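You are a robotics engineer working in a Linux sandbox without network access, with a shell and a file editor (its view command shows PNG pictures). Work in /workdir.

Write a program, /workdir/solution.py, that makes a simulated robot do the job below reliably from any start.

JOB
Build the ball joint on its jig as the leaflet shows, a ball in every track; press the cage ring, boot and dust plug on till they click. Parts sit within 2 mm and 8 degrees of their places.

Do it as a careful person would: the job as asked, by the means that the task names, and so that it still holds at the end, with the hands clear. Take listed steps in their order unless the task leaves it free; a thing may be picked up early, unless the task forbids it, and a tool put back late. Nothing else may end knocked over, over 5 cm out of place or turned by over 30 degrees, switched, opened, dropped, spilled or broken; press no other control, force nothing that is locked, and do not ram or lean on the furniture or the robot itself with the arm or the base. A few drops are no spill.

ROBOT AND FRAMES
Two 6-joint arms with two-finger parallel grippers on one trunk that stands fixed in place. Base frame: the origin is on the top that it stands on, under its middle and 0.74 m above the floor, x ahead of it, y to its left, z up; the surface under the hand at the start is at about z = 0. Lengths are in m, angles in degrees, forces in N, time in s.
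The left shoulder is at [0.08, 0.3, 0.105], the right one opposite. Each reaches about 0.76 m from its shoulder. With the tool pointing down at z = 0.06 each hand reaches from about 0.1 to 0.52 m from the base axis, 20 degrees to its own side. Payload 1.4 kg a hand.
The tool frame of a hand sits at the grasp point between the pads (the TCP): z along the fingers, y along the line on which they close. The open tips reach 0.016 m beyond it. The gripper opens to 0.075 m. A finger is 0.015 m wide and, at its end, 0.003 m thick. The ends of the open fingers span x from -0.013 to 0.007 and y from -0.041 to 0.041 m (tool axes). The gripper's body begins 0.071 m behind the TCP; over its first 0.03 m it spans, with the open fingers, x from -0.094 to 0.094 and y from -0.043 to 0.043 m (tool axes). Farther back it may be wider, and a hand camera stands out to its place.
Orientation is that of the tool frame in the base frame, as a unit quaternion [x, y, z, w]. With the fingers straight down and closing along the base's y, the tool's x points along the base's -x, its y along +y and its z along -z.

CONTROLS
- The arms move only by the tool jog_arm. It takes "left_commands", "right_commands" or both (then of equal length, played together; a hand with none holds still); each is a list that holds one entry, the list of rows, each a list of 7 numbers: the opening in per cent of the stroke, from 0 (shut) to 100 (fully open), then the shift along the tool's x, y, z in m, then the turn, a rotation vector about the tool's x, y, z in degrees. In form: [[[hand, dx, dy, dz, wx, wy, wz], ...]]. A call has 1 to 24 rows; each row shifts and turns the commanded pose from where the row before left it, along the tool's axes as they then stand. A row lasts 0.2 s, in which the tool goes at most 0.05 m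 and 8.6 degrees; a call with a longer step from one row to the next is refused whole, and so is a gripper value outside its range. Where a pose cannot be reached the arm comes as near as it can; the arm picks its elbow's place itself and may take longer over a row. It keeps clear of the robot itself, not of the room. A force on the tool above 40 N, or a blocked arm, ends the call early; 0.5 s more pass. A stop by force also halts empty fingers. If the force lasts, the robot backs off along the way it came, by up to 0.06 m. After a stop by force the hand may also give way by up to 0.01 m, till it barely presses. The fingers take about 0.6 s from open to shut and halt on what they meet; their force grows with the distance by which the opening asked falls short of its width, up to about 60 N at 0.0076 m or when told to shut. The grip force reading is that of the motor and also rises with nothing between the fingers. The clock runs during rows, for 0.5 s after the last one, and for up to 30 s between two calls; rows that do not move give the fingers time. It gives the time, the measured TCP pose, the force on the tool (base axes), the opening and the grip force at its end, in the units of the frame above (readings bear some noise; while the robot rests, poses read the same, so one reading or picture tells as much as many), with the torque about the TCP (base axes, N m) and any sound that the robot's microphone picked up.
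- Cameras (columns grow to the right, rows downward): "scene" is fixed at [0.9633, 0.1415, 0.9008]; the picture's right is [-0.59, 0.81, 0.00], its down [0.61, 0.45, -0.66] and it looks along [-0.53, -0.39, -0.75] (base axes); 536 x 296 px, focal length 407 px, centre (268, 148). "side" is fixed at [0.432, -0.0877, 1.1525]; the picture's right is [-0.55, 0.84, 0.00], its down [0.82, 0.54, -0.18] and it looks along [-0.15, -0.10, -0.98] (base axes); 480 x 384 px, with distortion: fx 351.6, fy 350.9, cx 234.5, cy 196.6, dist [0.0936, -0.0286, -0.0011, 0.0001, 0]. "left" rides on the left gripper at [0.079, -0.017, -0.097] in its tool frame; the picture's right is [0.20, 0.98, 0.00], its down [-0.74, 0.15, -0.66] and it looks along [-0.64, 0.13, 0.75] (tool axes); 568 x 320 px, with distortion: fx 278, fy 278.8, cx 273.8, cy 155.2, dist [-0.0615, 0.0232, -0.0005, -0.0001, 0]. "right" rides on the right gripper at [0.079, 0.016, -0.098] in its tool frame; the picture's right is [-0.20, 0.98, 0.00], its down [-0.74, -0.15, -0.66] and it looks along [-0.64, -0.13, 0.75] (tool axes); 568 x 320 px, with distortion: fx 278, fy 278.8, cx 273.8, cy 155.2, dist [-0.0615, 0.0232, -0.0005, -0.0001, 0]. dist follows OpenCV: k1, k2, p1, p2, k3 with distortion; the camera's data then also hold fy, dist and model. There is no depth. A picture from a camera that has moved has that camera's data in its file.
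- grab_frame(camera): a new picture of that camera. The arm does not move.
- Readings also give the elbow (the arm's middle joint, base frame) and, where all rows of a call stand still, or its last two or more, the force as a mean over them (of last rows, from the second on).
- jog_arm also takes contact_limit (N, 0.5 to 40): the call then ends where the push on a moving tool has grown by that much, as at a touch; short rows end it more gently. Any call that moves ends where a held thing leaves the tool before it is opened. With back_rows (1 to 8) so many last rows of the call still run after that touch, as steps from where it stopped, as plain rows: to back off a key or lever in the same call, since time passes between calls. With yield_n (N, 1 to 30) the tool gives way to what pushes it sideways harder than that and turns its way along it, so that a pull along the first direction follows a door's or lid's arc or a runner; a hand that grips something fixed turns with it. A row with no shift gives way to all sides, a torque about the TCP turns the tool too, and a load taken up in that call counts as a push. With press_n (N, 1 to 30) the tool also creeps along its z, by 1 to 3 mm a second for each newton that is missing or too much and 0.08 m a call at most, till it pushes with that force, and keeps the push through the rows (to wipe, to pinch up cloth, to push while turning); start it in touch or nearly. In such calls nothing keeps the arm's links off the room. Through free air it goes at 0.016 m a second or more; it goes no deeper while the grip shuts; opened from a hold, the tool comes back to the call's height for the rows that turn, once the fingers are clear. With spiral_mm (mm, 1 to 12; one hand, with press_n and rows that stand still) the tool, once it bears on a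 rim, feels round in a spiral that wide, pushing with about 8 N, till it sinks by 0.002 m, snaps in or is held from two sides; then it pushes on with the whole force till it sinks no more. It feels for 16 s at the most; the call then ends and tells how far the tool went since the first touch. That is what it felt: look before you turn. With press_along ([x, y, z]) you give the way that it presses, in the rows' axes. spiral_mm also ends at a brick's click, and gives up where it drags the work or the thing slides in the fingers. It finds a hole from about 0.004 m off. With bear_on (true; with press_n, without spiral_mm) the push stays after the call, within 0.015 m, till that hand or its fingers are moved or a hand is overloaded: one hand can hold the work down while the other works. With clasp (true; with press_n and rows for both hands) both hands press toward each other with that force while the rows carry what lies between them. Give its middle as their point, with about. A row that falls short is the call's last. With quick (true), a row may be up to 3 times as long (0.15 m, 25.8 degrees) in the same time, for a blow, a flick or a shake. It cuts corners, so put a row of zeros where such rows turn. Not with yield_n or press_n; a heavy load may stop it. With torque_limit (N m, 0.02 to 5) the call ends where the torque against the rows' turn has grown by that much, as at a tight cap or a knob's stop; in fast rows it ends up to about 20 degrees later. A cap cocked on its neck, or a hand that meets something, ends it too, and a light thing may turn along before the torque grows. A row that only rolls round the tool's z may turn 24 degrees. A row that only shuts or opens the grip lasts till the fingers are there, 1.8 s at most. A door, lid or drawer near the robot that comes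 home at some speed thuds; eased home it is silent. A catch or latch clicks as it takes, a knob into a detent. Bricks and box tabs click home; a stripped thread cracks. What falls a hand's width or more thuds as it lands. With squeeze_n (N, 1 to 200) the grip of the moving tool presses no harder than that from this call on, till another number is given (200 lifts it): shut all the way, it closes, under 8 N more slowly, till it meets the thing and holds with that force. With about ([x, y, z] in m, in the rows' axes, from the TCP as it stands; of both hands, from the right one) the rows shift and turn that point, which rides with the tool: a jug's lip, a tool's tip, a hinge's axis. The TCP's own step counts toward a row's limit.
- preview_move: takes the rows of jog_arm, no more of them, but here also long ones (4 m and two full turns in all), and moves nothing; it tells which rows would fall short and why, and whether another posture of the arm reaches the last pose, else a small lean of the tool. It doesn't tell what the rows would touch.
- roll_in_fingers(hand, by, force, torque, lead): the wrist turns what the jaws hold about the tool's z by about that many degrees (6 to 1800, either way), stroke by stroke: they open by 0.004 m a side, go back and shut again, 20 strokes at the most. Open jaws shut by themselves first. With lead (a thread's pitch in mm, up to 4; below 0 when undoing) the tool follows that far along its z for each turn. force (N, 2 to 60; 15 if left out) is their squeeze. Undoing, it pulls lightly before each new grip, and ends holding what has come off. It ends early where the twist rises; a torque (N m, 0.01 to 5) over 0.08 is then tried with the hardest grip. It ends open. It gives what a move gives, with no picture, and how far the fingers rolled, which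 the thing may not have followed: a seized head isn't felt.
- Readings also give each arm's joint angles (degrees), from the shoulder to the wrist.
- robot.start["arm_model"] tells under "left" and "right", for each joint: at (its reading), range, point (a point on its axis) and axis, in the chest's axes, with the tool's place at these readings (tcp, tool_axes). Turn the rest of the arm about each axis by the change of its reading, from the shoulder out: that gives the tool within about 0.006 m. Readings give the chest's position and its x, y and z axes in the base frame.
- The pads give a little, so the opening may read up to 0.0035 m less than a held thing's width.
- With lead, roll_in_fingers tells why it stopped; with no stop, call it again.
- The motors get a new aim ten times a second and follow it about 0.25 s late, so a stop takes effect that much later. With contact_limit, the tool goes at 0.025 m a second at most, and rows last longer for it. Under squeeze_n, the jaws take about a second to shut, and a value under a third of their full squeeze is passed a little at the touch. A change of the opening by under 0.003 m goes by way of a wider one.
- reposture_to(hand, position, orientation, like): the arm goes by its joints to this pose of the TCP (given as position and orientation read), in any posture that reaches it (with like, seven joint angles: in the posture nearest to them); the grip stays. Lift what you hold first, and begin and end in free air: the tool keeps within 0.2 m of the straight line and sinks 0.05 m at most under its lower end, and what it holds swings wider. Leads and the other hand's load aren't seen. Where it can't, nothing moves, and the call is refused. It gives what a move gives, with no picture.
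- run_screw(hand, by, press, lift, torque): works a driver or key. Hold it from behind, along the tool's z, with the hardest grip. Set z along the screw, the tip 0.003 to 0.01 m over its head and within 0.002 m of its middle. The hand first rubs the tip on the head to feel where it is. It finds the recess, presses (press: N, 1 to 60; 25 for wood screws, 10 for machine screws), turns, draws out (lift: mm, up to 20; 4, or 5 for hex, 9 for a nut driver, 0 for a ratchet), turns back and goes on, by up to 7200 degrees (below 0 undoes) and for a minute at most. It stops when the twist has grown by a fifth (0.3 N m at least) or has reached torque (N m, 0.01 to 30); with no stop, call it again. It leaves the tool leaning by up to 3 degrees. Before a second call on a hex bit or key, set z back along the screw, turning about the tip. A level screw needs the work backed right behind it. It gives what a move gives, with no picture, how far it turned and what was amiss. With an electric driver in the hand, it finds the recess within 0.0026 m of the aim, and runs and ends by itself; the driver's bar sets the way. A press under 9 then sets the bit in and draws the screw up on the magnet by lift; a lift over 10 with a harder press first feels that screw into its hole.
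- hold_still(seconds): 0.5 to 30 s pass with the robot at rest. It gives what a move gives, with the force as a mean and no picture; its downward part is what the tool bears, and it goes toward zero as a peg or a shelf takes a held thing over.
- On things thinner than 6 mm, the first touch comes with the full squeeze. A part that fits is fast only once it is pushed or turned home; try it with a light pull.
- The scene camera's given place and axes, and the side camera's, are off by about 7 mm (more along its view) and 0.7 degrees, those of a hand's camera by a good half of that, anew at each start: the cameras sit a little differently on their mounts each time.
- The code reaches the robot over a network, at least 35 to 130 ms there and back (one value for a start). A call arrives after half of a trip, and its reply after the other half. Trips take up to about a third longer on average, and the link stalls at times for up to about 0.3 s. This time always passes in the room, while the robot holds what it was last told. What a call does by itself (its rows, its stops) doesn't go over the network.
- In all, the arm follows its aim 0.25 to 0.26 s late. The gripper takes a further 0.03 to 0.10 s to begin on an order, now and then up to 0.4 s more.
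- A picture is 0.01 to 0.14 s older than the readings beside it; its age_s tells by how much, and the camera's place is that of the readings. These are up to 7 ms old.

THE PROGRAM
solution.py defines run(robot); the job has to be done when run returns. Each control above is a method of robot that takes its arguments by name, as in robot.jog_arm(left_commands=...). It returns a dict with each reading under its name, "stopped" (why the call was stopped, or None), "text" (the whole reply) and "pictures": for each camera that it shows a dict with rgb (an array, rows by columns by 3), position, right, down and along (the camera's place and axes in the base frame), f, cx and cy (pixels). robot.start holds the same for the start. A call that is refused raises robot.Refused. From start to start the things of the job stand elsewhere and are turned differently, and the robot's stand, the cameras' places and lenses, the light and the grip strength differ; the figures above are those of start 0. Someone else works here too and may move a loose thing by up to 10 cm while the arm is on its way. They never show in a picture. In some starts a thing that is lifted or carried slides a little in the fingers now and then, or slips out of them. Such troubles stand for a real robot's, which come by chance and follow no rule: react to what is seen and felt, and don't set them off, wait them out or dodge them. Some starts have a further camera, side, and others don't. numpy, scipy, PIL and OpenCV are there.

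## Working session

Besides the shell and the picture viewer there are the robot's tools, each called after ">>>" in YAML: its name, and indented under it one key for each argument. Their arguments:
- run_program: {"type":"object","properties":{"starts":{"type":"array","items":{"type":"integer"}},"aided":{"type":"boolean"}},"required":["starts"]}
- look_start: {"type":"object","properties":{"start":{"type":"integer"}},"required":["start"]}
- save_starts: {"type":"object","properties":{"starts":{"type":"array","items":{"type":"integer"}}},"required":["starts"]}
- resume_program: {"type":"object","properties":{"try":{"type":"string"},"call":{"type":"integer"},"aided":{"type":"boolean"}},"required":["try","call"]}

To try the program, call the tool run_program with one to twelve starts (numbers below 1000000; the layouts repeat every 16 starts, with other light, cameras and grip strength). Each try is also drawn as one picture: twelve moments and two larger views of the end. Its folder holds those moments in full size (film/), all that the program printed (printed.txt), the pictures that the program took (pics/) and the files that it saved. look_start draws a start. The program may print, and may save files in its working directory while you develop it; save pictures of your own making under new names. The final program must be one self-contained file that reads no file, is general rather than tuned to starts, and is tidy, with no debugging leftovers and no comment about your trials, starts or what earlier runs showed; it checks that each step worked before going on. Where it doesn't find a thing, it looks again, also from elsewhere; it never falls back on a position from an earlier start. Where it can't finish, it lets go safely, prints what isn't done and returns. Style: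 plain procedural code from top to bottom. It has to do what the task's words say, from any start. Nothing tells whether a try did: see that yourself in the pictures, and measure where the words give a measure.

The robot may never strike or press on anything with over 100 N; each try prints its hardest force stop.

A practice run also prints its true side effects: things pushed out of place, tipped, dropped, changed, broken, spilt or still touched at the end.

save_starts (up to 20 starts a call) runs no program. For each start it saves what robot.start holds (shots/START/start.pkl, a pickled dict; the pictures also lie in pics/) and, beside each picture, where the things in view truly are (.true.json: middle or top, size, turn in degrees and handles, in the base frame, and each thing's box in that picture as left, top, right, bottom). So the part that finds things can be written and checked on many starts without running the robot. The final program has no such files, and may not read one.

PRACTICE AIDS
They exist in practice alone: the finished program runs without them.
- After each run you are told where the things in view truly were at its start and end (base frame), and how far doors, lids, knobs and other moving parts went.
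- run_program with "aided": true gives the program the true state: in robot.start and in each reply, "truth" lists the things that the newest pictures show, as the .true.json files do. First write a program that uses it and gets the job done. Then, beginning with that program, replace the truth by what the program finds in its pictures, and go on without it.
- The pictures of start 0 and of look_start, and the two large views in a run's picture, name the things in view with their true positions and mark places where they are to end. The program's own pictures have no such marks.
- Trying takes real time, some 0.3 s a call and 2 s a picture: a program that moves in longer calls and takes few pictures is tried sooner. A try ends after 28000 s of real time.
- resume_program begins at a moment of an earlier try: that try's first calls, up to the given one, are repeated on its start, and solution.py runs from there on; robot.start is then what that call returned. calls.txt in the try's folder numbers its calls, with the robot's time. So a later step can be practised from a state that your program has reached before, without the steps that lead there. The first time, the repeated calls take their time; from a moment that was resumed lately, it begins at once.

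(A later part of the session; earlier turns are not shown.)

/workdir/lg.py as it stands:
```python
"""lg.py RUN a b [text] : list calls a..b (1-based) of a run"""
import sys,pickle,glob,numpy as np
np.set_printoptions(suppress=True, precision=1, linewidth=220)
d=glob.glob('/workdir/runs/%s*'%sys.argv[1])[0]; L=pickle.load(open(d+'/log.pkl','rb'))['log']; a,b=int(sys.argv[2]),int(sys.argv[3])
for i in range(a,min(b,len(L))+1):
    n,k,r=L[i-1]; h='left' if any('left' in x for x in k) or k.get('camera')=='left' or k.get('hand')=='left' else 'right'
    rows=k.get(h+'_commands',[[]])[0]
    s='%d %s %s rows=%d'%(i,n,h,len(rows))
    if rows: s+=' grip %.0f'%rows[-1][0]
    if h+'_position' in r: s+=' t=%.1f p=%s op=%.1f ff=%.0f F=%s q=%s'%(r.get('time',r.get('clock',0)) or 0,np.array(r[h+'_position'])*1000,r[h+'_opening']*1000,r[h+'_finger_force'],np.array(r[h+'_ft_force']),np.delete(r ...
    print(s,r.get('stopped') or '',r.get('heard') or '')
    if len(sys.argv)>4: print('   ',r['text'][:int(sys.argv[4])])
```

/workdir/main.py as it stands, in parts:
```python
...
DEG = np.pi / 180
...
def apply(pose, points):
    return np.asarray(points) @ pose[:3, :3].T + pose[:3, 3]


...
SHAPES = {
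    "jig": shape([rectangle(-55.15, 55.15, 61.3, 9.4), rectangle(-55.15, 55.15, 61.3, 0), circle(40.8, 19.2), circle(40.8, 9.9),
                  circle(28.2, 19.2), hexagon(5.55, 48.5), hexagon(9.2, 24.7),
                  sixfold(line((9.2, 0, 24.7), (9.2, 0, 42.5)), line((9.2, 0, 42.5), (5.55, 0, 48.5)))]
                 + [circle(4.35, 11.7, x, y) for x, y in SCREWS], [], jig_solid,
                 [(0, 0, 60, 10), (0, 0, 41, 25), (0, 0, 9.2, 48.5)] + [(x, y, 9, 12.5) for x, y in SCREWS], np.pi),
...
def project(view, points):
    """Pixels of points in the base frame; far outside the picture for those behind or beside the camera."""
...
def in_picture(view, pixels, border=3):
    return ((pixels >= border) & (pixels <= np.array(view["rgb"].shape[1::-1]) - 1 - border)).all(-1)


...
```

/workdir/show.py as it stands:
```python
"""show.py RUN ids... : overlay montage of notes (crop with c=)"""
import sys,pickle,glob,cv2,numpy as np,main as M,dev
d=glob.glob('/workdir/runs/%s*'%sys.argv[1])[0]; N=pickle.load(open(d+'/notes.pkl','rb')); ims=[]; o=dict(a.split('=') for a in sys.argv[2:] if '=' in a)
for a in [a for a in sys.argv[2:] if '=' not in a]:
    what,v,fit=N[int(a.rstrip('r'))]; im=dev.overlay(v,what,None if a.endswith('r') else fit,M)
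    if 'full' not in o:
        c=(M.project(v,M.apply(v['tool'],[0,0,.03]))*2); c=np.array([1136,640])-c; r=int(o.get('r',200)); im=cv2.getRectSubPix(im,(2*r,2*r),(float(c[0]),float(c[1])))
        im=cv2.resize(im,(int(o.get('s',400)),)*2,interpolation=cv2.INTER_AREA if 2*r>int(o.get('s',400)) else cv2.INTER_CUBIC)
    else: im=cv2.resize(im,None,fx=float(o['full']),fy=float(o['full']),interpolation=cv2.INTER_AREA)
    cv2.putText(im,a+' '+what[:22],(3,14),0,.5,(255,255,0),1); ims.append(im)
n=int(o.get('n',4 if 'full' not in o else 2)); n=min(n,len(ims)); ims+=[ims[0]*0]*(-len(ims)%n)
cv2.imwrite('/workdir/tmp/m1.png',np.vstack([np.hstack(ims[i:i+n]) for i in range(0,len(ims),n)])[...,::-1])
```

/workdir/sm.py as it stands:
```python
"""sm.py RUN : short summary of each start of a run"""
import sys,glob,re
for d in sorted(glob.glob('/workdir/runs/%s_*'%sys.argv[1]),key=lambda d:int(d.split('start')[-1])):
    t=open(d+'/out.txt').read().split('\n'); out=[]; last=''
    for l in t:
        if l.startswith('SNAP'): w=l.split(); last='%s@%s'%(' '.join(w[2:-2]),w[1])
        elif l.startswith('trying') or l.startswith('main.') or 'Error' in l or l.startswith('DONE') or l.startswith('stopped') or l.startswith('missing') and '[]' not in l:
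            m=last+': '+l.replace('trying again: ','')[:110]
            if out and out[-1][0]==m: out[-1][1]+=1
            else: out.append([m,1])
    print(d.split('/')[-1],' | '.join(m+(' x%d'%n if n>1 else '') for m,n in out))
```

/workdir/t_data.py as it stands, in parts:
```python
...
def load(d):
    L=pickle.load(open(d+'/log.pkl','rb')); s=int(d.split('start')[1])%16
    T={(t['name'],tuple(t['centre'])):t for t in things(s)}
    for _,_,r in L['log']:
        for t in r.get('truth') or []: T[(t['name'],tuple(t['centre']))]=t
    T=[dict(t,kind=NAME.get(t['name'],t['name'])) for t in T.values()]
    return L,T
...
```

>>> run_program:
  starts: [0,14,2,4]
  aided: true

```text
start 0: the program ran to its end; ended at 564 s after 520 calls; force stops 0; side effects: none; picture: runs/018_start0/film.png
truly, at the start (base frame, m): outer race middle [0.179, -0.026, 0.013], turned -32.0 degrees; ball cage middle [0.103, 0.092, 0.009], turned 113.0 degrees; inner race middle [0.482, -0.084, 0.017], turned 26.0 degrees; steel ball middle [0.535, -0.151, 0.008], turned 123.0 degrees; steel ball middle [0.637, -0.135, 0.008], turned 61.0 degrees; cage ring middle [0.207, -0.194, 0.006], turned 121.0 degrees; rubber boot middle [0.454, 0.085, 0.035], turned -126.0 degrees; dust plug middle [0.386, -0.139, 0.015], turned -134.0 degrees; ball holder middle [0.565, -0.037, 0.005], turned 0.0 degrees; stepped jaw middle [0.719, 0.083, 0.012], turned 3.0 degrees; stepped jaw middle [0.719, 0.027, 0.012], turned -6.0 degrees; stepped jaw middle [0.719, -0.033, 0.012], turned 4.0 degrees
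truly, at the end (base frame, m): outer race middle [0.33, -0.017, 0.033], turned -60.0 degrees; ball cage middle [0.33, -0.017, 0.034], turned 60.0 degrees; inner race middle [0.33, -0.017, 0.042], turned 60.0 degrees; cage ring middle [0.33, -0.017, 0.05], turned 125.0 degrees; rubber boot middle [0.33, -0.017, 0.074], turned -157.0 degrees; dust plug middle [0.329, -0.017, 0.114], turned -118.0 degrees; roller middle [-0.112, -0.172, 0.016], turned 0.0 degrees
DONE

start 14: the program ran to its end; ended at 495 s after 441 calls; force stops 0; side effects: none; picture: runs/018_start14/film.png
truly, at the start (base frame, m): outer race middle [0.005, -0.149, 0.013], turned 153.0 degrees; ball cage middle [0.104, 0.042, 0.009], turned 85.0 degrees; inner race middle [0.363, -0.116, 0.017], turned -62.0 degrees; steel ball middle [0.262, -0.277, 0.008], turned -79.0 degrees; steel ball middle [0.358, -0.547, 0.008], turned -139.0 degrees; steel ball middle [0.429, -0.347, 0.018], turned 22.0 degrees; steel ball middle [0.191, -0.214, 0.018], turned 13.0 degrees; steel ball middle [0.481, -0.233, 0.008], turned 175.0 degrees; steel ball middle [0.475, -0.286, 0.008], turned -48.0 degrees; cage ring middle [0.3, -0.044, 0.006], turned -129.0 degrees; rubber boot middle [0.174, -0.355, 0.035], turned -20.0 degrees; dust plug middle [0.351, -0.215, 0.015], turned 23.0 degrees; ball holder middle [0.373, -0.355, 0.005], turned -45.0 degrees; stepped jaw middle [0.527, -0.418, 0.012], turned -51.0 degrees; stepped jaw middle [0.485, -0.461, 0.012], turned -41.0 degrees; stepped jaw middle [0.567, -0.378, 0.012], turned -42.0 degrees
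truly, at the end (base frame, m): outer race middle [0.221, -0.175, 0.033], turned -45.0 degrees; ball cage middle [0.221, -0.175, 0.034], turned 75.0 degrees; inner race middle [0.221, -0.175, 0.042], turned -46.0 degrees; steel ball middle [0.195, -0.182, 0.036], turned -63.0 degrees; steel ball middle [0.24, -0.194, 0.036], turned -97.0 degrees; steel ball middle [0.214, -0.201, 0.036], turned 12.0 degrees; cage ring middle [0.221, -0.175, 0.05], turned 126.0 degrees; rubber boot middle [0.221, -0.175, 0.074], turned 99.0 degrees; dust plug middle [0.222, -0.175, 0.113], turned 37.0 degrees; ball holder middle [0.373, -0.355, 0.005], turned -45.0 degrees; leaflet middle [-0.181, 0.53, 0.133], turned -45.0 degrees; stepped jaw middle [0.485, -0.461, 0.012], turned -41.0 degrees; stepped jaw middle [0.527, -0.418, 0.012], turned -51.0 degrees; thumb nut middle [-0.136, 0.14, 0.007], turned -135.0 degrees; thumb nut middle [-0.185, 0.19, 0.007], turned -135.0 degrees
DONE

start 2: the program ran to its end; ended at 690 s after 548 calls; force stops 0; side effects: none; picture: runs/018_start2/film.png
truly, at the start (base frame, m): outer race middle [0.179, 0.531, 0.013], turned 73.0 degrees; ball cage middle [0.16, 0.213, 0.009], turned -130.0 degrees; inner race middle [0.411, 0.57, 0.017], turned 141.0 degrees; steel ball middle [0.288, 0.12, 0.008], turned 92.0 degrees; steel ball middle [0.344, 0.342, 0.008], turned 113.0 degrees; steel ball middle [0.425, -0.1, 0.008], turned -112.0 degrees; steel ball middle [0.167, 0.084, 0.008], turned -171.0 degrees; steel ball middle [0.556, 0.029, 0.008], turned 111.0 degrees; steel ball middle [0.238, 0.299, 0.018], turned 31.0 degrees; cage ring middle [0.369, 0.136, 0.006], turned -82.0 degrees; rubber boot middle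 [0.393, 0.028, 0.035], turned -180.0 degrees; dust plug middle [0.136, 0.403, 0.015], turned -168.0 degrees; leaflet middle [0.569, 0.285, 0.133], turned -85.0 degrees; stepped jaw middle [0.383, -0.119, 0.012], turned -87.0 degrees; stepped jaw middle [0.327, -0.119, 0.012], turned -96.0 degrees; leaflet middle [0.617, -0.4, 0.133], turned -90.0 degrees
truly, at the end (base frame, m): outer race middle [0.283, 0.27, 0.033], turned 30.0 degrees; ball cage middle [0.283, 0.27, 0.034], turned -150.0 degrees; inner race middle [0.283, 0.27, 0.042], turned 90.0 degrees; steel ball middle [0.259, 0.257, 0.036], turned 135.0 degrees; steel ball middle [0.259, 0.283, 0.036], turned 29.0 degrees; steel ball middle [0.307, 0.257, 0.036], turned -94.0 degrees; steel ball middle [0.307, 0.284, 0.036], turned -82.0 degrees; steel ball middle [0.283, 0.243, 0.036], turned 33.0 degrees; steel ball middle [0.238, 0.299, 0.018], turned 31.0 degrees; cage ring middle [0.369, 0.136, 0.006], turned -82.0 degrees; rubber boot middle [0.393, 0.028, 0.035], turned -180.0 degrees; dust plug middle [0.136, 0.403, 0.015], turned -168.0 degrees; setting ring middle [0.266, -0.57, 0.013], turned 180.0 degrees; probe cradle middle [0.353, -0.552, 0.018], turned -95.0 degrees; ball holder middle [0.263, 0.035, 0.005], turned -90.0 degrees; probe cradle middle [0.408, -0.552, 0.018], turned -87.0 degrees
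 body(job)
         ~~~~^^^^^
  File "solution.py", line 7, in body
    job['snap'](kind); fit_part(job,kind)
                       ~~~~~~~~^^^^^^^^^^
  File "/workdir/main.py", line 2077, in fit_part
    raise Trouble("the %s could not be fitted" % kind)
main.Trouble: the ball could not be fitted

start 4: the program ran to its end; ended at 587 s after 506 calls; force stops 0; side effects: none; picture: runs/018_start4/film.png
truly, at the start (base frame, m): outer race middle [0.098, -0.084, 0.013], turned -90.0 degrees; ball cage middle [0.139, 0.101, 0.009], turned 56.0 degrees; inner race middle [0.239, 0.03, 0.017], turned -27.0 degrees; steel ball middle [0.338, -0.2, 0.008], turned -160.0 degrees; steel ball middle [0.261, -0.231, 0.008], turned 9.0 degrees; steel ball middle [0.325, 0.013, 0.008], turned 35.0 degrees; steel ball middle [0.252, -0.145, 0.018], turned -10.0 degrees; steel ball middle [0.329, -0.041, 0.008], turned -176.0 degrees; steel ball middle [0.149, -0.269, 0.008], turned -2.0 degrees; cage ring middle [0.127, -0.207, 0.006], turned 52.0 degrees; rubber boot middle [0.457, -0.146, 0.035], turned -43.0 degrees; dust plug middle [-0.012, 0.099, 0.015], turned 140.0 degrees; ball holder middle [0.373, -0.284, 0.005], turned -45.0 degrees; stepped jaw middle [0.485, -0.39, 0.012], turned -41.0 degrees; stepped jaw middle [0.527, -0.347, 0.012], turned -51.0 degrees; stepped jaw middle [0.567, -0.308, 0.012], turned -42.0 degrees
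truly, at the end (base frame, m): outer race middle [0.221, -0.104, 0.033], turned -105.0 degrees; ball cage middle [0.221, -0.104, 0.034], turned 75.0 degrees; inner race middle [0.222, -0.104, 0.042], turned -45.0 degrees; steel ball middle [0.229, -0.078, 0.036], turned -122.0 degrees; steel ball middle [0.248, -0.096, 0.036], turned 20.0 degrees; steel ball middle [0.202, -0.084, 0.036], turned 26.0 degrees; steel ball middle [0.214, -0.13, 0.036], turned 97.0 degrees; steel ball middle [0.195, -0.111, 0.036], turned -160.0 degrees; steel ball middle [0.241, -0.123, 0.036], turned 157.0 degrees; cage ring middle [0.221, -0.104, 0.05], turned 152.0 degrees; rubber boot middle [0.221, -0.104, 0.074], turned -30.0 degrees; dust plug middle [-0.012, 0.099, 0.015], turned 140.0 degrees; ball holder middle [0.373, -0.284, 0.005], turned -45.0 degrees; thumb nut middle [-0.136, 0.211, 0.007], turned -135.0 degrees; leaflet middle [-0.179, 0.599, 0.133], turned -45.0 degrees; stepped jaw middle [0.527, -0.347, 0.012], turned -51.0 degrees
6, in take
    thing, (hand, grasp, spot) = choose_thing(job, kind, aside)
                                 ~~~~~~~~~~~~^^^^^^^^^^^^^^^^^^
  File "/workdir/main.py", line 1820, in choose_thing
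    raise Trouble("no %s was found within reach" % kind)
main.Trouble: no dust plug was found within reach
```

```bash
cd /workdir; python3 sm.py 018
```

```text
018_start0 ball@275: the fingers did not get down round the ball | ball@275: the ball is not where it was seen x3 | boot@362: the boot does not go in | end@518: DONE
018_start2 : the ball is not where it was seen x2 | : missing ['ball'] | outer race@47: the outer race is not between the fingers | ball@230: there is no clear way for the ball x3 | ball@311: there is no clear way for the ball x2 | ball@341: the ball is not where it was seen x14 | ball@341: main.Trouble: the ball could not be fitted
018_start4 : missing ['dust plug'] | dust plug@386: main.Trouble: no dust plug was found within reach
018_start14 ball@275: the ball is not where it was seen | end@438: DONE
```

```bash
cd /workdir; f(){ sed 's/ring[-0-9,:.]* //; s/boot[-0-9,:.]* //; s/cage[-0-9]*,[-0-9,:.]* //; s/race[-0-9]*,[-0-9,:.]* //g' | cut -c1-165; }; head -40 runs/018_start2/out.txt | grep -v " jig " | f; echo ...; awk '/SNAP 230/{n=1} n' runs/018_start2/out.txt | grep -v " jig " | f | head -22; echo ...;  awk '/SNAP 341/{n=1} n' runs/018_start2/out.txt | grep -v " jig " | f | head -8; python3 lg.py 018_start2 52 58 | cut -c1-200
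```

```text
7 #0 recognise 1.00 0.85 474 [281.25 274.36  -0.18] y-1.4 t2.1 
22 #7 observe b176,81:0.25 b246,296:0.25 b346,337:0.25 b187,193:0.05 b165,186:0.04 b312,7:0.01 
22 #8 observe b176,81:0.25 b246,297:0.37 b352,338:0.50 b312,7:0.01 
22 #9 observe b176,82:0.50 b245,296:0.50 b351,345:0.50 b312,7:0.01 b296,124:0.25 
22 #10 observe b176,82:0.50 b246,296:0.50 b351,345:0.50 b295,117:0.50 b434,-102:0.25 b338,320:0.10 b411,-121:0.02 b402,-142:0.01 
22 #11 observe b176,82:0.50 b246,296:0.50 b346,338:0.50 b295,117:0.50 b434,-102:0.25 b411,-121:0.02 b402,-142:0.01 
26 #12 observe b176,82:0.50 b245,296:0.50 b346,339:0.50 b296,118:0.50 b434,-102:0.25 b411,-121:0.02 b402,-142:0.01 
31 #13 observe b176,82:0.50 b245,296:0.50 b345,339:0.50 b296,118:0.50 b434,-102:0.25 b411,-121:0.02 b402,-142:0.01 plug143,401:0.26 
35 #14 observe b176,82:0.50 b245,296:0.50 b345,339:0.50 b295,119:0.50 b434,-102:0.25 b411,-121:0.02 b402,-142:0.01 plug143,401:0.26 b560,29:0.25 
39 #15 ball 5.5 
39 #16 observe b176,82:0.50 b345,339:0.50 b289,126:0.50 b434,-102:0.25 b411,-121:0.02 b402,-142:0.01 plug143,401:0.26 b560,29:0.25 b245,296:0.13 
trying again: the ball is not where it was seen
45 #17 ball 3.4 
45 #18 observe b176,82:0.50 b345,339:0.50 b290,124:0.50 b434,-102:0.25 b411,-121:0.02 b402,-142:0.01 plug143,401:0.26 b560,29:0.25 b244,297:0.06 
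trying again: the ball is not where it was seen
missing ['ball']
SNAP 47 outer race clock 70.2
51 #19 outer race 0.70 367 [186.03 531.2    2.01] y-17.4 t0.6 TRUE c [179. 531.  13.] d [7.06 0.08 2.01] yaw -17.0 tilt 0
53 #20 outer race 0.68 355 [185.51 530.34   0.3 ] y-17.2 t0.6 TRUE c [179. 531.  13.] d [ 6.52 -0.79  0.3 ] yaw -17.0 tilt 0
55 #21 outer race 0.68 320 [186.44 529.54   0.39] y-17.3 t0.5 TRUE c [179. 531.  13.] d [ 7.45 -1.57  0.39] yaw -17.0 tilt 0
trying again: the outer race is not between the fingers
66 #22 observe b176,82:0.50 b346,339:0.50 b290,124:0.50 b434,-102:0.25 b411,-121:0.02 b402,-142:0.01 b560,29:0.25 b244,297:0.09 plug144,402:0.30 b207,716:0.04 b185,6
70 #23 outer race 0.70 371 [185.57 528.35   1.18] y-17.8 t0.4 TRUE c [179. 530.  13.] d [ 6.62 -1.73  1.18] yaw -18.0 tilt 0
72 #24 outer race 0.68 354 [185.59 528.06   0.57] y-17.5 t0.5 TRUE c [179. 530.  13.] d [ 6.61 -2.04  0.57] yaw -18.0 tilt 0
74 #25 outer race 0.69 315 [186.6  527.5   -0.12] y-18.0 t0.3 TRUE c [179. 530.  13.] d [ 7.6  -2.56 -0.12] yaw -18.0 tilt 0
78 #26 held outer race 0.73 280 [185.72 528.36  15.45] y-17.8 t0.4 TRUE c [179. 530.  28.] d [ 6.82 -1.64  0.45] yaw -18.0 tilt 1
84 #27 held outer race 0.75 279 [290.07 267.91  56.11] y-0.4 t0.2 TRUE c [283. 271.  70.] d [ 7.12 -3.08 -0.89] yaw 0.0 tilt 1
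86 #29 held outer race 0.70 279 [290.9  268.5   26.76] y0.1 t0.3 TRUE c [283. 270.  40.] d [ 7.97 -1.5  -0.24] yaw 0.0 tilt 1
86  off [-0.03 -0.35 27.14] 0.0 tilt 0.3 
88 #31 held outer race 0.75 281 [290.1  268.09  20.79] y0.1 t0.2 TRUE c [283. 270.  33.] d [ 7.14 -1.93  0.79] yaw 0.0 tilt 1
88  down [-0.59 -0.92 20.87] 0.1 tilt 0.2 of 18.8  
...
SNAP 230 ball clock None
254 #96 observe b432,-104:0.25 b408,-122:0.02 b399,-143:0.01 b558,27:0.25 b244,297:0.09 plug144,402:0.30 b209,716:0.04 b187,699:0.04 b263,726:0.03 b268,761:0.01 b270
254 #97 observe b432,-104:0.42 b560,25:0.50 b244,297:0.01 plug144,402:0.30 b209,716:0.04 b187,699:0.04 b263,726:0.03 b268,761:0.01 b270,800:0.01 b244,270:0.15 
254 #98 observe b432,-104:0.42 b560,25:0.50 b244,297:-0.03 plug144,402:0.30 b209,716:0.04 b187,699:0.04 b263,726:0.03 b268,761:0.01 b270,800:0.01 b244,270:0.15 b243,
254 #99 observe b432,-104:0.42 b560,25:0.50 plug144,402:0.30 b209,716:0.04 b187,699:0.04 b263,726:0.03 b268,761:0.01 b270,800:0.01 b244,270:0.15 b243,207:0.01 b221,6
254 #100 observe b432,-103:0.50 b562,24:0.50 plug144,402:0.30 b209,716:0.04 b187,699:0.04 b263,726:0.03 b268,761:0.01 b270,800:0.01 b244,270:0.16 b221,61:0.07 b233,1
259 #101 ball 6.6 0.55 37 [572.29  41.23 -11.34] y0.0 t0.0 TRUE c [556.  29.   8.] d [ 16.29  12.23 -11.84] yaw 21.0 tilt 0
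259     ball at [561.1   26.43  -0.  ] foot 0 sights 4 
261 #102 ball 2.0 0.52 37 [563.23  29.94  -1.33] y-0.0 t0.0 TRUE c [556.  29.   8.] d [ 7.23  0.94 -1.83] yaw 21.0 tilt 0
261     ball at [560.74  26.28   0.27] foot 0 sights 4 
263 #103 ball -1.6 0.48 37 [562.95  29.98  -2.54] y-0.0 t0.0 TRUE c [556.  29.   8.] d [ 6.95  0.98 -3.04] yaw 21.0 tilt 0
263     ball at [562.64  29.07  -1.64] foot 0 sights 4 
268 #104 held ball 0.00 0 [558.16  26.62   0.28] y-0.3 t1.5 TRUE c [552.  26.   8.] d [ 6.34  0.7  -0.23] yaw 21.0 tilt 2
trying again: there is no clear way for the ball
trying again: there is no clear way for the ball
trying again: there is no clear way for the ball
288 #105 ball 6.3 0.49 37 [535.63 -10.24 -11.65] y0.0 t0.0 TRUE c [512.  -7.   8.] d [ 23.63  -3.24 -12.15] yaw 22.0 tilt 15
288     ball at [521.39 -11.21  -0.  ] foot 0 sights 1 
290 #106 ball 6.5 0.54 37 [523.22 -11.35  -0.22] y-0.0 t0.0 TRUE c [512.  -7.   8.] d [11.22 -4.35 -0.72] yaw 22.0 tilt 15
290     ball at [521.22 -11.4    0.57] foot 0 sights 1 
292 #107 ball 7.0 0.63 37 [519.5  -12.75   1.94] y-0.0 t0.0 TRUE c [512.  -7.   8.] d [ 7.5  -5.75  1.44] yaw 22.0 tilt 15
292     ball at [520.91 -11.81   0.95] foot 0 sights 1 
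...
SNAP 341 ball clock None
345 #125 observe plug144,402:0.30 b209,716:0.04 b187,699:0.04 b263,726:0.02 b268,761:0.01 b270,800:0.01 b244,270:0.16 b221,61:0.07 b233,12:0.03 b246,297:0.12 
349 #126 observe plug144,402:0.30 b209,716:0.04 b187,699:0.04 b263,726:0.02 b268,761:0.01 b270,800:0.01 b244,270:0.16 b221,61:0.07 b233,12:0.03 b244,297:0.25 
353 #127 ball 4.5 
353 #128 observe plug144,402:0.30 b209,716:0.04 b187,699:0.04 b263,726:0.02 b268,761:0.01 b270,800:0.01 b244,270:0.16 b221,61:0.07 b233,12:0.03 b245,297:0.06 b242,24
trying again: the ball is not where it was seen
359 #129 observe plug144,402:0.30 b209,716:0.04 b187,699:0.04 b263,726:0.02 b268,761:0.01 b270,800:0.01 b244,270:0.16 b221,61:0.07 b233,12:0.03 b245,297:-0.08 b242,2
363 #130 ball -5.4 0.09 37 [223.1  255.77  -1.21] y-0.0 t0.0 TRUE c [259. 257.  36.] d [-35.9   -1.23 -29.71] yaw -15.0 tilt 10
52 jog_arm left rows=3 grip 34 t=75.6 p=[182.7 495.6  47.4] op=25.4 ff=0 F=[ 0.9 -1.3  3.3] q=[-52.4  -1.8 123.7  55.3  87.7 -40.7]  
53 grab_frame left rows=0  
54 jog_arm left rows=4 grip 34 t=77.4 p=[182.8 493.8  28.5] op=25.4 ff=0 F=[-1.6  0.2  3.2] q=[-52.1  -0.4 127.   50.7  87.8 -40.7]  
55 grab_frame left rows=0  
56 jog_arm left rows=1 grip 34 t=78.8 p=[183.6 493.   28. ] op=25.4 ff=0 F=[-2.5 -2.9  1.7] q=[-51.8  -0.3 127.   50.7  87.8 -40.6]  
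57 jog_arm left rows=1 grip 0 t=79.8 p=[183.5 492.7  27.7] op=11.8 ff=55 F=[-1.1 -1.   1.9] q=[-51.8  -0.2 127.   50.8  87.8 -40.6]  
58 jog_arm left rows=5 grip 0 t=81.5 p=[184.7 495.6  48. ] op=0.0 ff=38 F=[ 0.4  0.  -2.4] q=[-51.5  -2.3 124.1  54.7  88.5 -40.5]  
```

```bash
cd /workdir; f(){ sed 's/ring[-0-9,:.]* //; s/cage[-0-9]*,[-0-9,:.]* //; s/race[-0-9]*,[-0-9,:.]* //g' | cut -c1-165; }; awk '/SNAP 275/{n=1} n' runs/018_start0/out.txt | grep -v " jig \|observe" | f | head -20; awk '/SNAP 362/{n=1} n' runs/018_start0/out.txt | grep  "off \|down\|press\|trying\|seated" | f | head -20; awk '/SNAP 386/{n=1} n' runs/018_start4/out.txt | f | head -8;
```

```text
SNAP 275 ball clock None
281 #109 ball 3.7 0.20 37 [ 664.62 -123.21  -12.31] y0.0 t0.0 TRUE c [ 637. -135.    8.] d [ 27.62  11.79 -12.81] yaw -29.0 tilt 0
281     ball at [ 645.71 -125.95    0.  ] foot 0 sights 2 
283 #110 ball 2.6 0.20 37 [ 650.91 -124.99   -3.42] y-0.0 t0.0 TRUE c [ 637. -135.    8.] d [13.91 10.01 -3.92] yaw -29.0 tilt 0
283     ball at [ 646.55 -125.66   -0.93] foot 0 sights 2 
285 #111 ball 3.9 0.43 37 [ 648.67 -125.82   -5.17] y-0.0 t0.0 TRUE c [ 637. -135.    8.] d [11.67  9.18 -5.67] yaw -29.0 tilt 0
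285     ball at [ 651.84 -125.11   -4.55] foot 0 sights 2 
trying again: the fingers did not get down round the ball
291 #112 ball -0.4 0.23 18 [ 666.68 -124.    -17.54] y-0.0 t0.0 TRUE c [ 637. -135.    8.] d [ 29.68  11.   -18.04] yaw -29.0 tilt 0
trying again: the ball is not where it was seen
298 #114 ball -5.2 0.10 37 [259.25  15.57  11.18] y-0.0 t0.0 TRUE c [302. -17.  36.] d [-42.75  32.57 -17.32] yaw 25.0 tilt 15
trying again: the ball is not where it was seen
305 #116 ball -1.5 0.11 37 [540.85  18.26   0.67] y-0.0 t0.0 TRUE c [ 637. -135.    8.] d [-96.15 153.26   0.17] yaw -29.0 tilt 0
trying again: the ball is not where it was seen
313 #118 ball 3.9 0.30 37 [ 661.42 -124.2   -13.23] y-0.0 t0.0 TRUE c [ 637. -135.    8.] d [ 24.42  10.8  -13.73] yaw -29.0 tilt 0
313     ball at [ 642.81 -126.29    0.  ] foot 0 sights 2 
315 #119 ball 2.2 0.36 37 [ 646.04 -125.49   -4.55] y-0.0 t0.0 TRUE c [ 637. -135.    8.] d [ 9.04  9.51 -5.05] yaw -29.0 tilt 0
315     ball at [ 646.25 -125.69   -3.4 ] foot 0 sights 2 
317 #120 ball 3.7 0.40 37 [ 649.6  -124.53   -2.12] y0.0 t0.0 TRUE c [ 637. -135.    8.] d [12.6  10.47 -2.62] yaw -29.0 tilt 0
317     ball at [ 643.07 -125.86   -1.24] foot 0 sights 2 
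408  off [ 0.43  1.17 53.22] 1.3 tilt 0.3 
415  off [ 0.66 -0.36 53.77] 0.7 tilt 0.9 
417  down [ 0.38 -0.97 53.68] 0.7 tilt 1.2 of 43.0  
420  down [-0.16 -1.49 53.65] 0.7 tilt 0.5 of 43.0  
424  down [ 0.03 -1.81 53.75] -0.6 tilt 0.9 of 43.0  
428  down [-0.57 -1.39 53.53] 0.4 tilt 0.2 of 43.0  
trying again: the boot does not go in
444  off [ 1.62  0.67 52.14] -0.4 tilt 0.9 
451  off [-0.23  0.39 52.59] 0.8 tilt 0.8 
453  down [-0.2  -0.35 43.52] 0.2 tilt 0.6 of 43.0  
454  press 5 [ 0.14 -1.25 42.19]  
455  press 9 [-0.64 -1.02 41.14]  
456  press 14 [-1.04 -1.07 40.32]  
457  press 20 [-2.47 -1.28 39.38] snap 
461     seated [ 0.58 -0.5  -0.49] -0.1 tilt 1.7 
491  off [  0.21  -1.62 113.19] -0.2 tilt 0.3 
498  off [ -4.3   -0.17 112.45] 0.2 tilt 0.9 
505  off [ -0.96  -0.67 113.08] -0.0 tilt 0.1 
510  off [  0.68   0.01 111.47] -0.3 tilt 0.2 
512  down [ -0.69  -0.37 105.75] -0.0 tilt 0.2 of 103.0  
SNAP 386 dust plug clock None
390 #150 observe b-147,221:0.02 b548,-537:0.20 b482,-408:0.05 
394 #151 observe b-147,221:0.02 b548,-537:0.20 b482,-408:0.05 
398 #152 observe b-147,221:0.02 b548,-537:0.20 b482,-408:0.05 b-235,51:0.07 b-178,265:0.06 b-122,211:0.04 b-160,167:0.03 
402 #153 observe b-147,221:0.02 b548,-537:0.20 b482,-408:0.05 b-235,51:0.07 b-178,265:0.06 b-122,211:0.04 b-160,167:0.03 b372,-223:0.00 
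406 #154 observe b-147,221:0.02 b548,-537:0.20 b482,-408:0.05 b-235,51:0.07 b-178,265:0.06 b-122,211:0.04 b-160,167:0.03 b372,-223:0.00 
410 #155 observe b-147,221:0.02 b548,-537:0.20 b482,-408:0.05 b-235,51:0.07 b-178,265:0.06 b-122,211:0.04 b-160,167:0.03 b372,-223:0.00 
414 #156 observe b-147,221:0.02 b548,-537:0.20 b482,-408:0.05 b-235,51:0.07 b-178,265:0.06 b-122,211:0.04 b-160,167:0.03 b372,-223:0.00 
```

```bash
cd /workdir; python3 lg.py 018_start0 400 420 | grep -v "grab_frame\|preview" | cut -c1-200; python3 - <<'E'
import pickle,collections
from main import *
N=pickle.load(open('runs/018_start4/notes.pkl','rb'))
for i,(w,v,f) in enumerate(N):
    if w.startswith('observe'):
        p=np.array([[-.012,.099,.015]])+(v['jig'][:3,3]-[.221,-.104,0]); px=project(v,p)
        if in_picture(v,px)[0]: print(i,v['hand'],px.round(),np.linalg.norm(p-v['camera'][:3,3]).round(2),end='; ')
print(collections.Counter(v['hand'] for w,v,f in N if w.startswith('observe')))
E
grep -n "^41[0-9] #\|^40[0-9] #" runs/018_start0/out.txt | cut -c1-170
```

```text
401 jog_arm left rows=2 grip 0 t=436.5 p=[324.9 -23.1 143.6] op=31.2 ff=60 F=[ 0.1  0.  -2.3] q=[50.7 27.1 66.2 69.4 90.8  3.4]  
402 jog_arm left rows=4 grip 0 t=437.9 p=[323.5 -23.2 125.2] op=31.2 ff=60 F=[ 5.9 -5.3  2.6] q=[50.8 26.5 71.3 65.2 91.   3.8]  
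403 jog_arm left rows=2 grip 0 t=438.9 p=[326.4 -22.7 127.5] op=31.2 ff=60 F=[ 6.  -9.3  1.7] q=[50.4 26.2 71.2 64.9 91.   3.8]  
404 jog_arm left rows=2 grip 0 t=439.9 p=[324.6 -24.4 128.2] op=31.2 ff=60 F=[ 6.6 -6.3  2.3] q=[50.8 26.1 71.2 64.9 91.1  4. ]  
405 jog_arm left rows=1 grip 0 t=440.7 p=[324.9 -20.1 126.1] op=31.2 ff=59 F=[ 3.7 -5.4  0.9] q=[50.5 25.7 72.2 64.7 91.2  4.1]  
406 jog_arm left rows=2 grip 0 t=441.7 p=[323.4 -22.2 125.7] op=31.2 ff=60 F=[-4.8  7.5 -4.1] q=[50.8 25.8 72.2 64.6 91.3  4.2]  
407 jog_arm left rows=1 grip 0 t=442.5 p=[324.  -22.8 126.8] op=31.2 ff=60 F=[-3.5  4.6 -3.3] q=[50.8 25.8 71.9 64.6 91.3  4.2]  
409 jog_arm left rows=2 grip 0 t=443.9 p=[321.2 -23.3 127.6] op=31.2 ff=60 F=[-3.4  5.3 -3.6] q=[50.9 26.  71.4 65.4 90.4  2.7]  
410 jog_arm left rows=1 grip 0 t=444.9 p=[323.  -20.7 126.3] op=31.2 ff=59 F=[-7.8  9.3 -6.1] q=[50.5 26.4 71.1 65.8 90.2  2.5]  
411 jog_arm left rows=1 grip 0 t=445.6 p=[324.9 -24.3 126.4] op=31.2 ff=60 F=[ 1.5 -0.5  2.7] q=[50.8 26.4 71.1 64.9 91.   3.1]  
412 jog_arm left rows=1 grip 0 t=446.5 p=[324.8 -24.3 126.4] op=31.2 ff=60 F=[ 3.7 -3.5  5.5] q=[50.8 26.3 71.3 64.8 91.   3.1]  
413 jog_arm left rows=1 grip 0 t=447.3 p=[324.7 -24.3 126.1] op=31.2 ff=60 F=[-0.9  2.3  0.9] q=[50.9 26.4 71.3 64.8 91.1  3.1]  
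414 jog_arm left rows=2 grip 0 t=448.3 p=[324.4 -24.5 126.8] op=31.2 ff=60 F=[ 2.7 -2.1  1.5] q=[51.  26.2 71.3 64.7 91.3  3.1]  
416 jog_arm left rows=6 grip 0 t=450.4 p=[326.3 -23.2 125.5] op=31.2 ff=59 F=[-1.5  0.9  5.4] q=[50.4 26.  72.  64.1 90.2  2. ]  
418 jog_arm left rows=23 grip 0 t=456.0 p=[324.5 -25.7 126.5] op=31.2 ff=60 F=[ 4.  -3.9  5.5] q=[51.2 26.9 70.4 65.4 91.1  1.7]  
419 jog_arm left rows=2 grip 0 t=457.0 p=[326.2 -23.7 126.7] op=31.2 ff=59 F=[ 0.8 -2.   2.4] q=[50.8 26.1 71.6 64.4 91.   1.5]  
9 right [[404. 132.]] 0.39; 12 right [[217. 220.]] 0.45; 13 right [[483. 120.]] 0.5; 14 right [[485. 119.]] 0.5; 16 right [[283. 228.]] 0.48; 17 right [[563. 169.]] 0.46; 152 right [[324. 171.]] 0.38; 156 right [[484. 106.]] 0.38; 158 right [[337. 210.]] 0.46; 160 right [[483. 105.]] 0.38; 164 right [[355. 188.]] 0.39; 165 right [[484. 105.]] 0.38; 168 right [[337. 212.]] 0.46; 169 right [[485. 106.]] 0.38; 172 right [[485. 107.]] 0.38; 173 right [[356. 189.]] 0.39; 174 right [[282. 228.]] 0.48; 178 right [[561. 173.]] 0.46; 179 right [[284. 227.]] 0.48; Counter({'right': 41})
222:400 #154 held boot 0.56 302 [334.69  -7.73  68.92] y-11.8 t0.5 TRUE c [330. -20. 101.] d [ 4.95 12.4   2.67] yaw 12.0 tilt 1
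223:400 #155 jig 0.76 66 [335.65  -6.59  -0.93] y-27.7 t0.2 
224:408 #156 held boot 0.57 303 [333.96  -6.22  52.34] y-11.8 t0.3 TRUE c [332. -18.  84.] d [ 1.89 11.94  3.09] yaw 11.0 tilt 1
225:408 #157 jig 0.81 74 [333.14  -7.36  -0.91] y-28.1 t0.2 
227:415 #158 held boot 0.58 302 [335.79  -7.15  52.78] y-12.0 t1.0 TRUE c [333. -19.  84.] d [ 2.38 12.28  3.53] yaw 10.0 tilt 1
228:415 #159 jig 0.75 77 [335.22  -6.83  -1.09] y-27.8 t0.4 
230:417 #160 held boot 0.60 301 [334.91  -6.77  53.  ] y-12.0 t1.3 TRUE c [333. -19.  83.] d [ 1.98 13.    4.74] yaw 9.0 tilt 1
231:417 #161 jig 0.78 73 [334.71  -5.75  -0.72] y-27.7 t0.2 
```

```bash
cd /workdir; grep -n "boot" runs/018_start0/out.txt | grep -v observe | cut -c1-150 | head -8;  grep -n "mounted" runs/018_start0/out.txt | cut -c1-150 | tail -4; python3 show.py 018_start0 156 156r r=280 s=560
```

```text
207:SNAP 362 boot clock None
218:387 #150 boot 0.65 238 [452.85 101.46   1.15] y-0.1 t1.4 TRUE c [454.  85.  35.] d [-1.89 16.84  0.89] yaw 24.0 tilt 0
219:389 #151 boot 0.66 330 [451.63 102.76   0.62] y-0.1 t0.2 TRUE c [454.  85.  35.] d [-2.3  17.81  0.37] yaw 24.0 tilt 0
220:391 #152 boot 0.64 330 [452.11 102.92  -0.31] y-0.2 t0.2 TRUE c [454.  85.  35.] d [-2.   18.02 -0.56] yaw 24.0 tilt 0
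221:394 #153 held boot 0.58 300 [449.97 104.54  15.66] y-0.0 t0.6 TRUE c [451.  87.  48.] d [-0.69 17.45  2.41] yaw 24.0 tilt 1
222:400 #154 held boot 0.56 302 [334.69  -7.73  68.92] y-11.8 t0.5 TRUE c [330. -20. 101.] d [ 4.95 12.4   2.67] yaw 12.0 tilt 1
224:408 #156 held boot 0.57 303 [333.96  -6.22  52.34] y-11.8 t0.3 TRUE c [332. -18.  84.] d [ 1.89 11.94  3.09] yaw 11.0 tilt 1
227:415 #158 held boot 0.58 302 [335.79  -7.15  52.78] y-12.0 t1.0 TRUE c [333. -19.  84.] d [ 2.38 12.28  3.53] yaw 10.0 tilt 1
188:335 #127 mounted ball 0.60 26 [325.47  14.1   33.47] y1.0 t0.2 TRUE c [317.   7.  36.] d [8.47 7.13 4.97] yaw -15.0 tilt 11
205:362 #139 mounted cage ring 0.74 188 [339.33 -12.35  44.21] y0.9 t1.4 TRUE c [330. -17.  50.] d [9.45 4.75 0.21] yaw -25.0 tilt 0
259:461 #177 mounted boot 0.63 273 [334.09  -6.52  40.91] y-27.9 t1.7 TRUE c [330. -17.  74.] d [ 3.36 11.18  1.64] yaw -7.0 tilt 0
286:518 #195 mounted dust plug 0.66 90 [333.75  -5.96  99.03] y17.2 t3.1 TRUE c [329. -17. 114.] d [ 4.15 10.52 -0.49] yaw -28.0 tilt 3
```

View /workdir/tmp/m1.png

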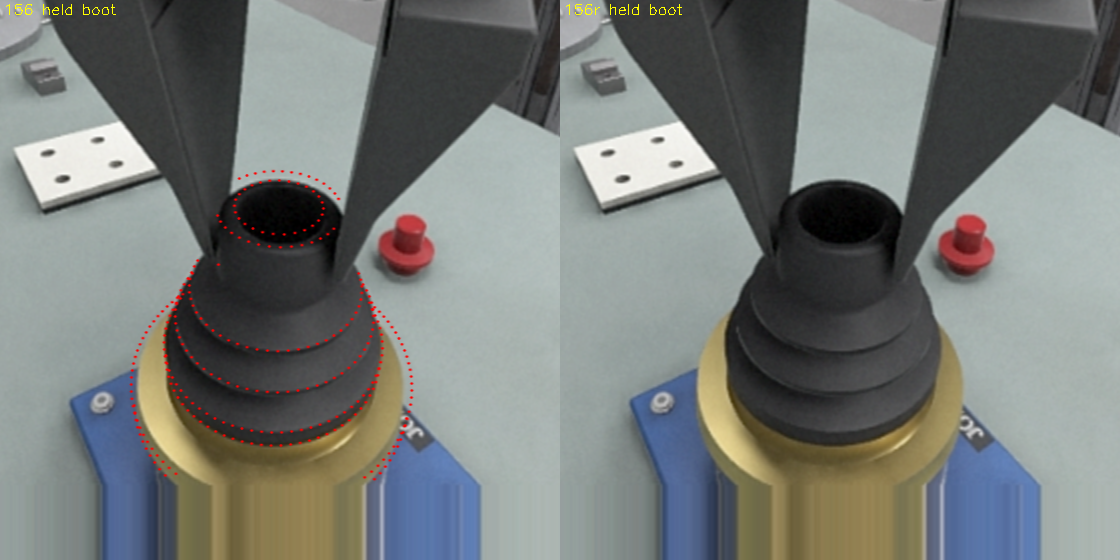

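```bash
cd /workdir; cat > t_collect.py <<'E'
"""collect views in which a kind is seen: tmp/views_<kind>.pkl"""
import pickle,glob,sys,numpy as np,main as M,dev
from main import *
out={k:[] for k in SHAPES if k!='ball'}
for d in sorted(glob.glob('runs/01[78]_*')):
    N=pickle.load(open(d+'/notes.pkl','rb')); seen=set()
    for i,(w,v,f) in enumerate(N):
        key=v['rgb'][::40,::40].tobytes()
        if key in seen: continue
        seen.add(key)
        for t in v['things']:
            if t['kind'] in out and t['kind']!='jig':
                c=apply(t['pose'],[[0,0,SHAPES[t['kind']]['height']/2]]); dist=np.linalg.norm(c-v['camera'][:3,3])
                if dist<0.27 and in_picture(v,project(v,c),25)[0]:
                    out[t['kind']].append(dict(run=d,i=i,view=v,thing=t,dist=dist,elev=np.arcsin((v['camera'][2,3]-c[0,2])/dist)/DEG))
for k,l in out.items():
    print(k,len(l),[(p,sum(e['thing']['place']==p for e in l)) for p in ('bench','hand','jig')]); pickle.dump(l,open('tmp/views_%s.pkl'%k.split()[-2 if k.endswith('race') else -1],'wb'))
E
python3 t_collect.py; python3 - <<'E'
import pickle,cv2
from main import *
L=pickle.load(open('tmp/views_boot.pkl','rb')); L=[e for e in L if e['dist']<.2 and e['thing']['place']!='hand']; L.sort(key=lambda e:e['elev']); ims=[]
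for e in [L[0],L[2],L[6],L[len(L)//4],L[len(L)//2],L[-1]]:
    v=e['view']; c=project(v,apply(e['thing']['pose'],[0,0,.03])); r=int(278*.058/e['dist'])
    im=cv2.getRectSubPix(v['rgb'],(2*r,2*r),(float(c[0]),float(c[1])))[::-1,::-1]; im=cv2.resize((255*(im/255.)**.55).astype('uint8'),(400,400),interpolation=cv2.INTER_CUBIC); cv2.putText(im,'%.0f %.2f'%(e['elev'],e['dist']),(3,14),0,.5,(255,0,0)); ims.append(im)
cv2.imwrite('tmp/m1.png',np.vstack([np.hstack(ims[:3]),np.hstack(ims[3:])])[...,::-1])
E
```

```text
jig 0 [('bench', 0), ('hand', 0), ('jig', 0)]
outer race 734 [('bench', 29), ('hand', 36), ('jig', 669)]
ball cage 693 [('bench', 26), ('hand', 42), ('jig', 625)]
inner race 693 [('bench', 63), ('hand', 34), ('jig', 596)]
cage ring 271 [('bench', 171), ('hand', 26), ('jig', 74)]
boot 191 [('bench', 111), ('hand', 28), ('jig', 52)]
dust plug 291 [('bench', 266), ('hand', 21), ('jig', 4)]
```

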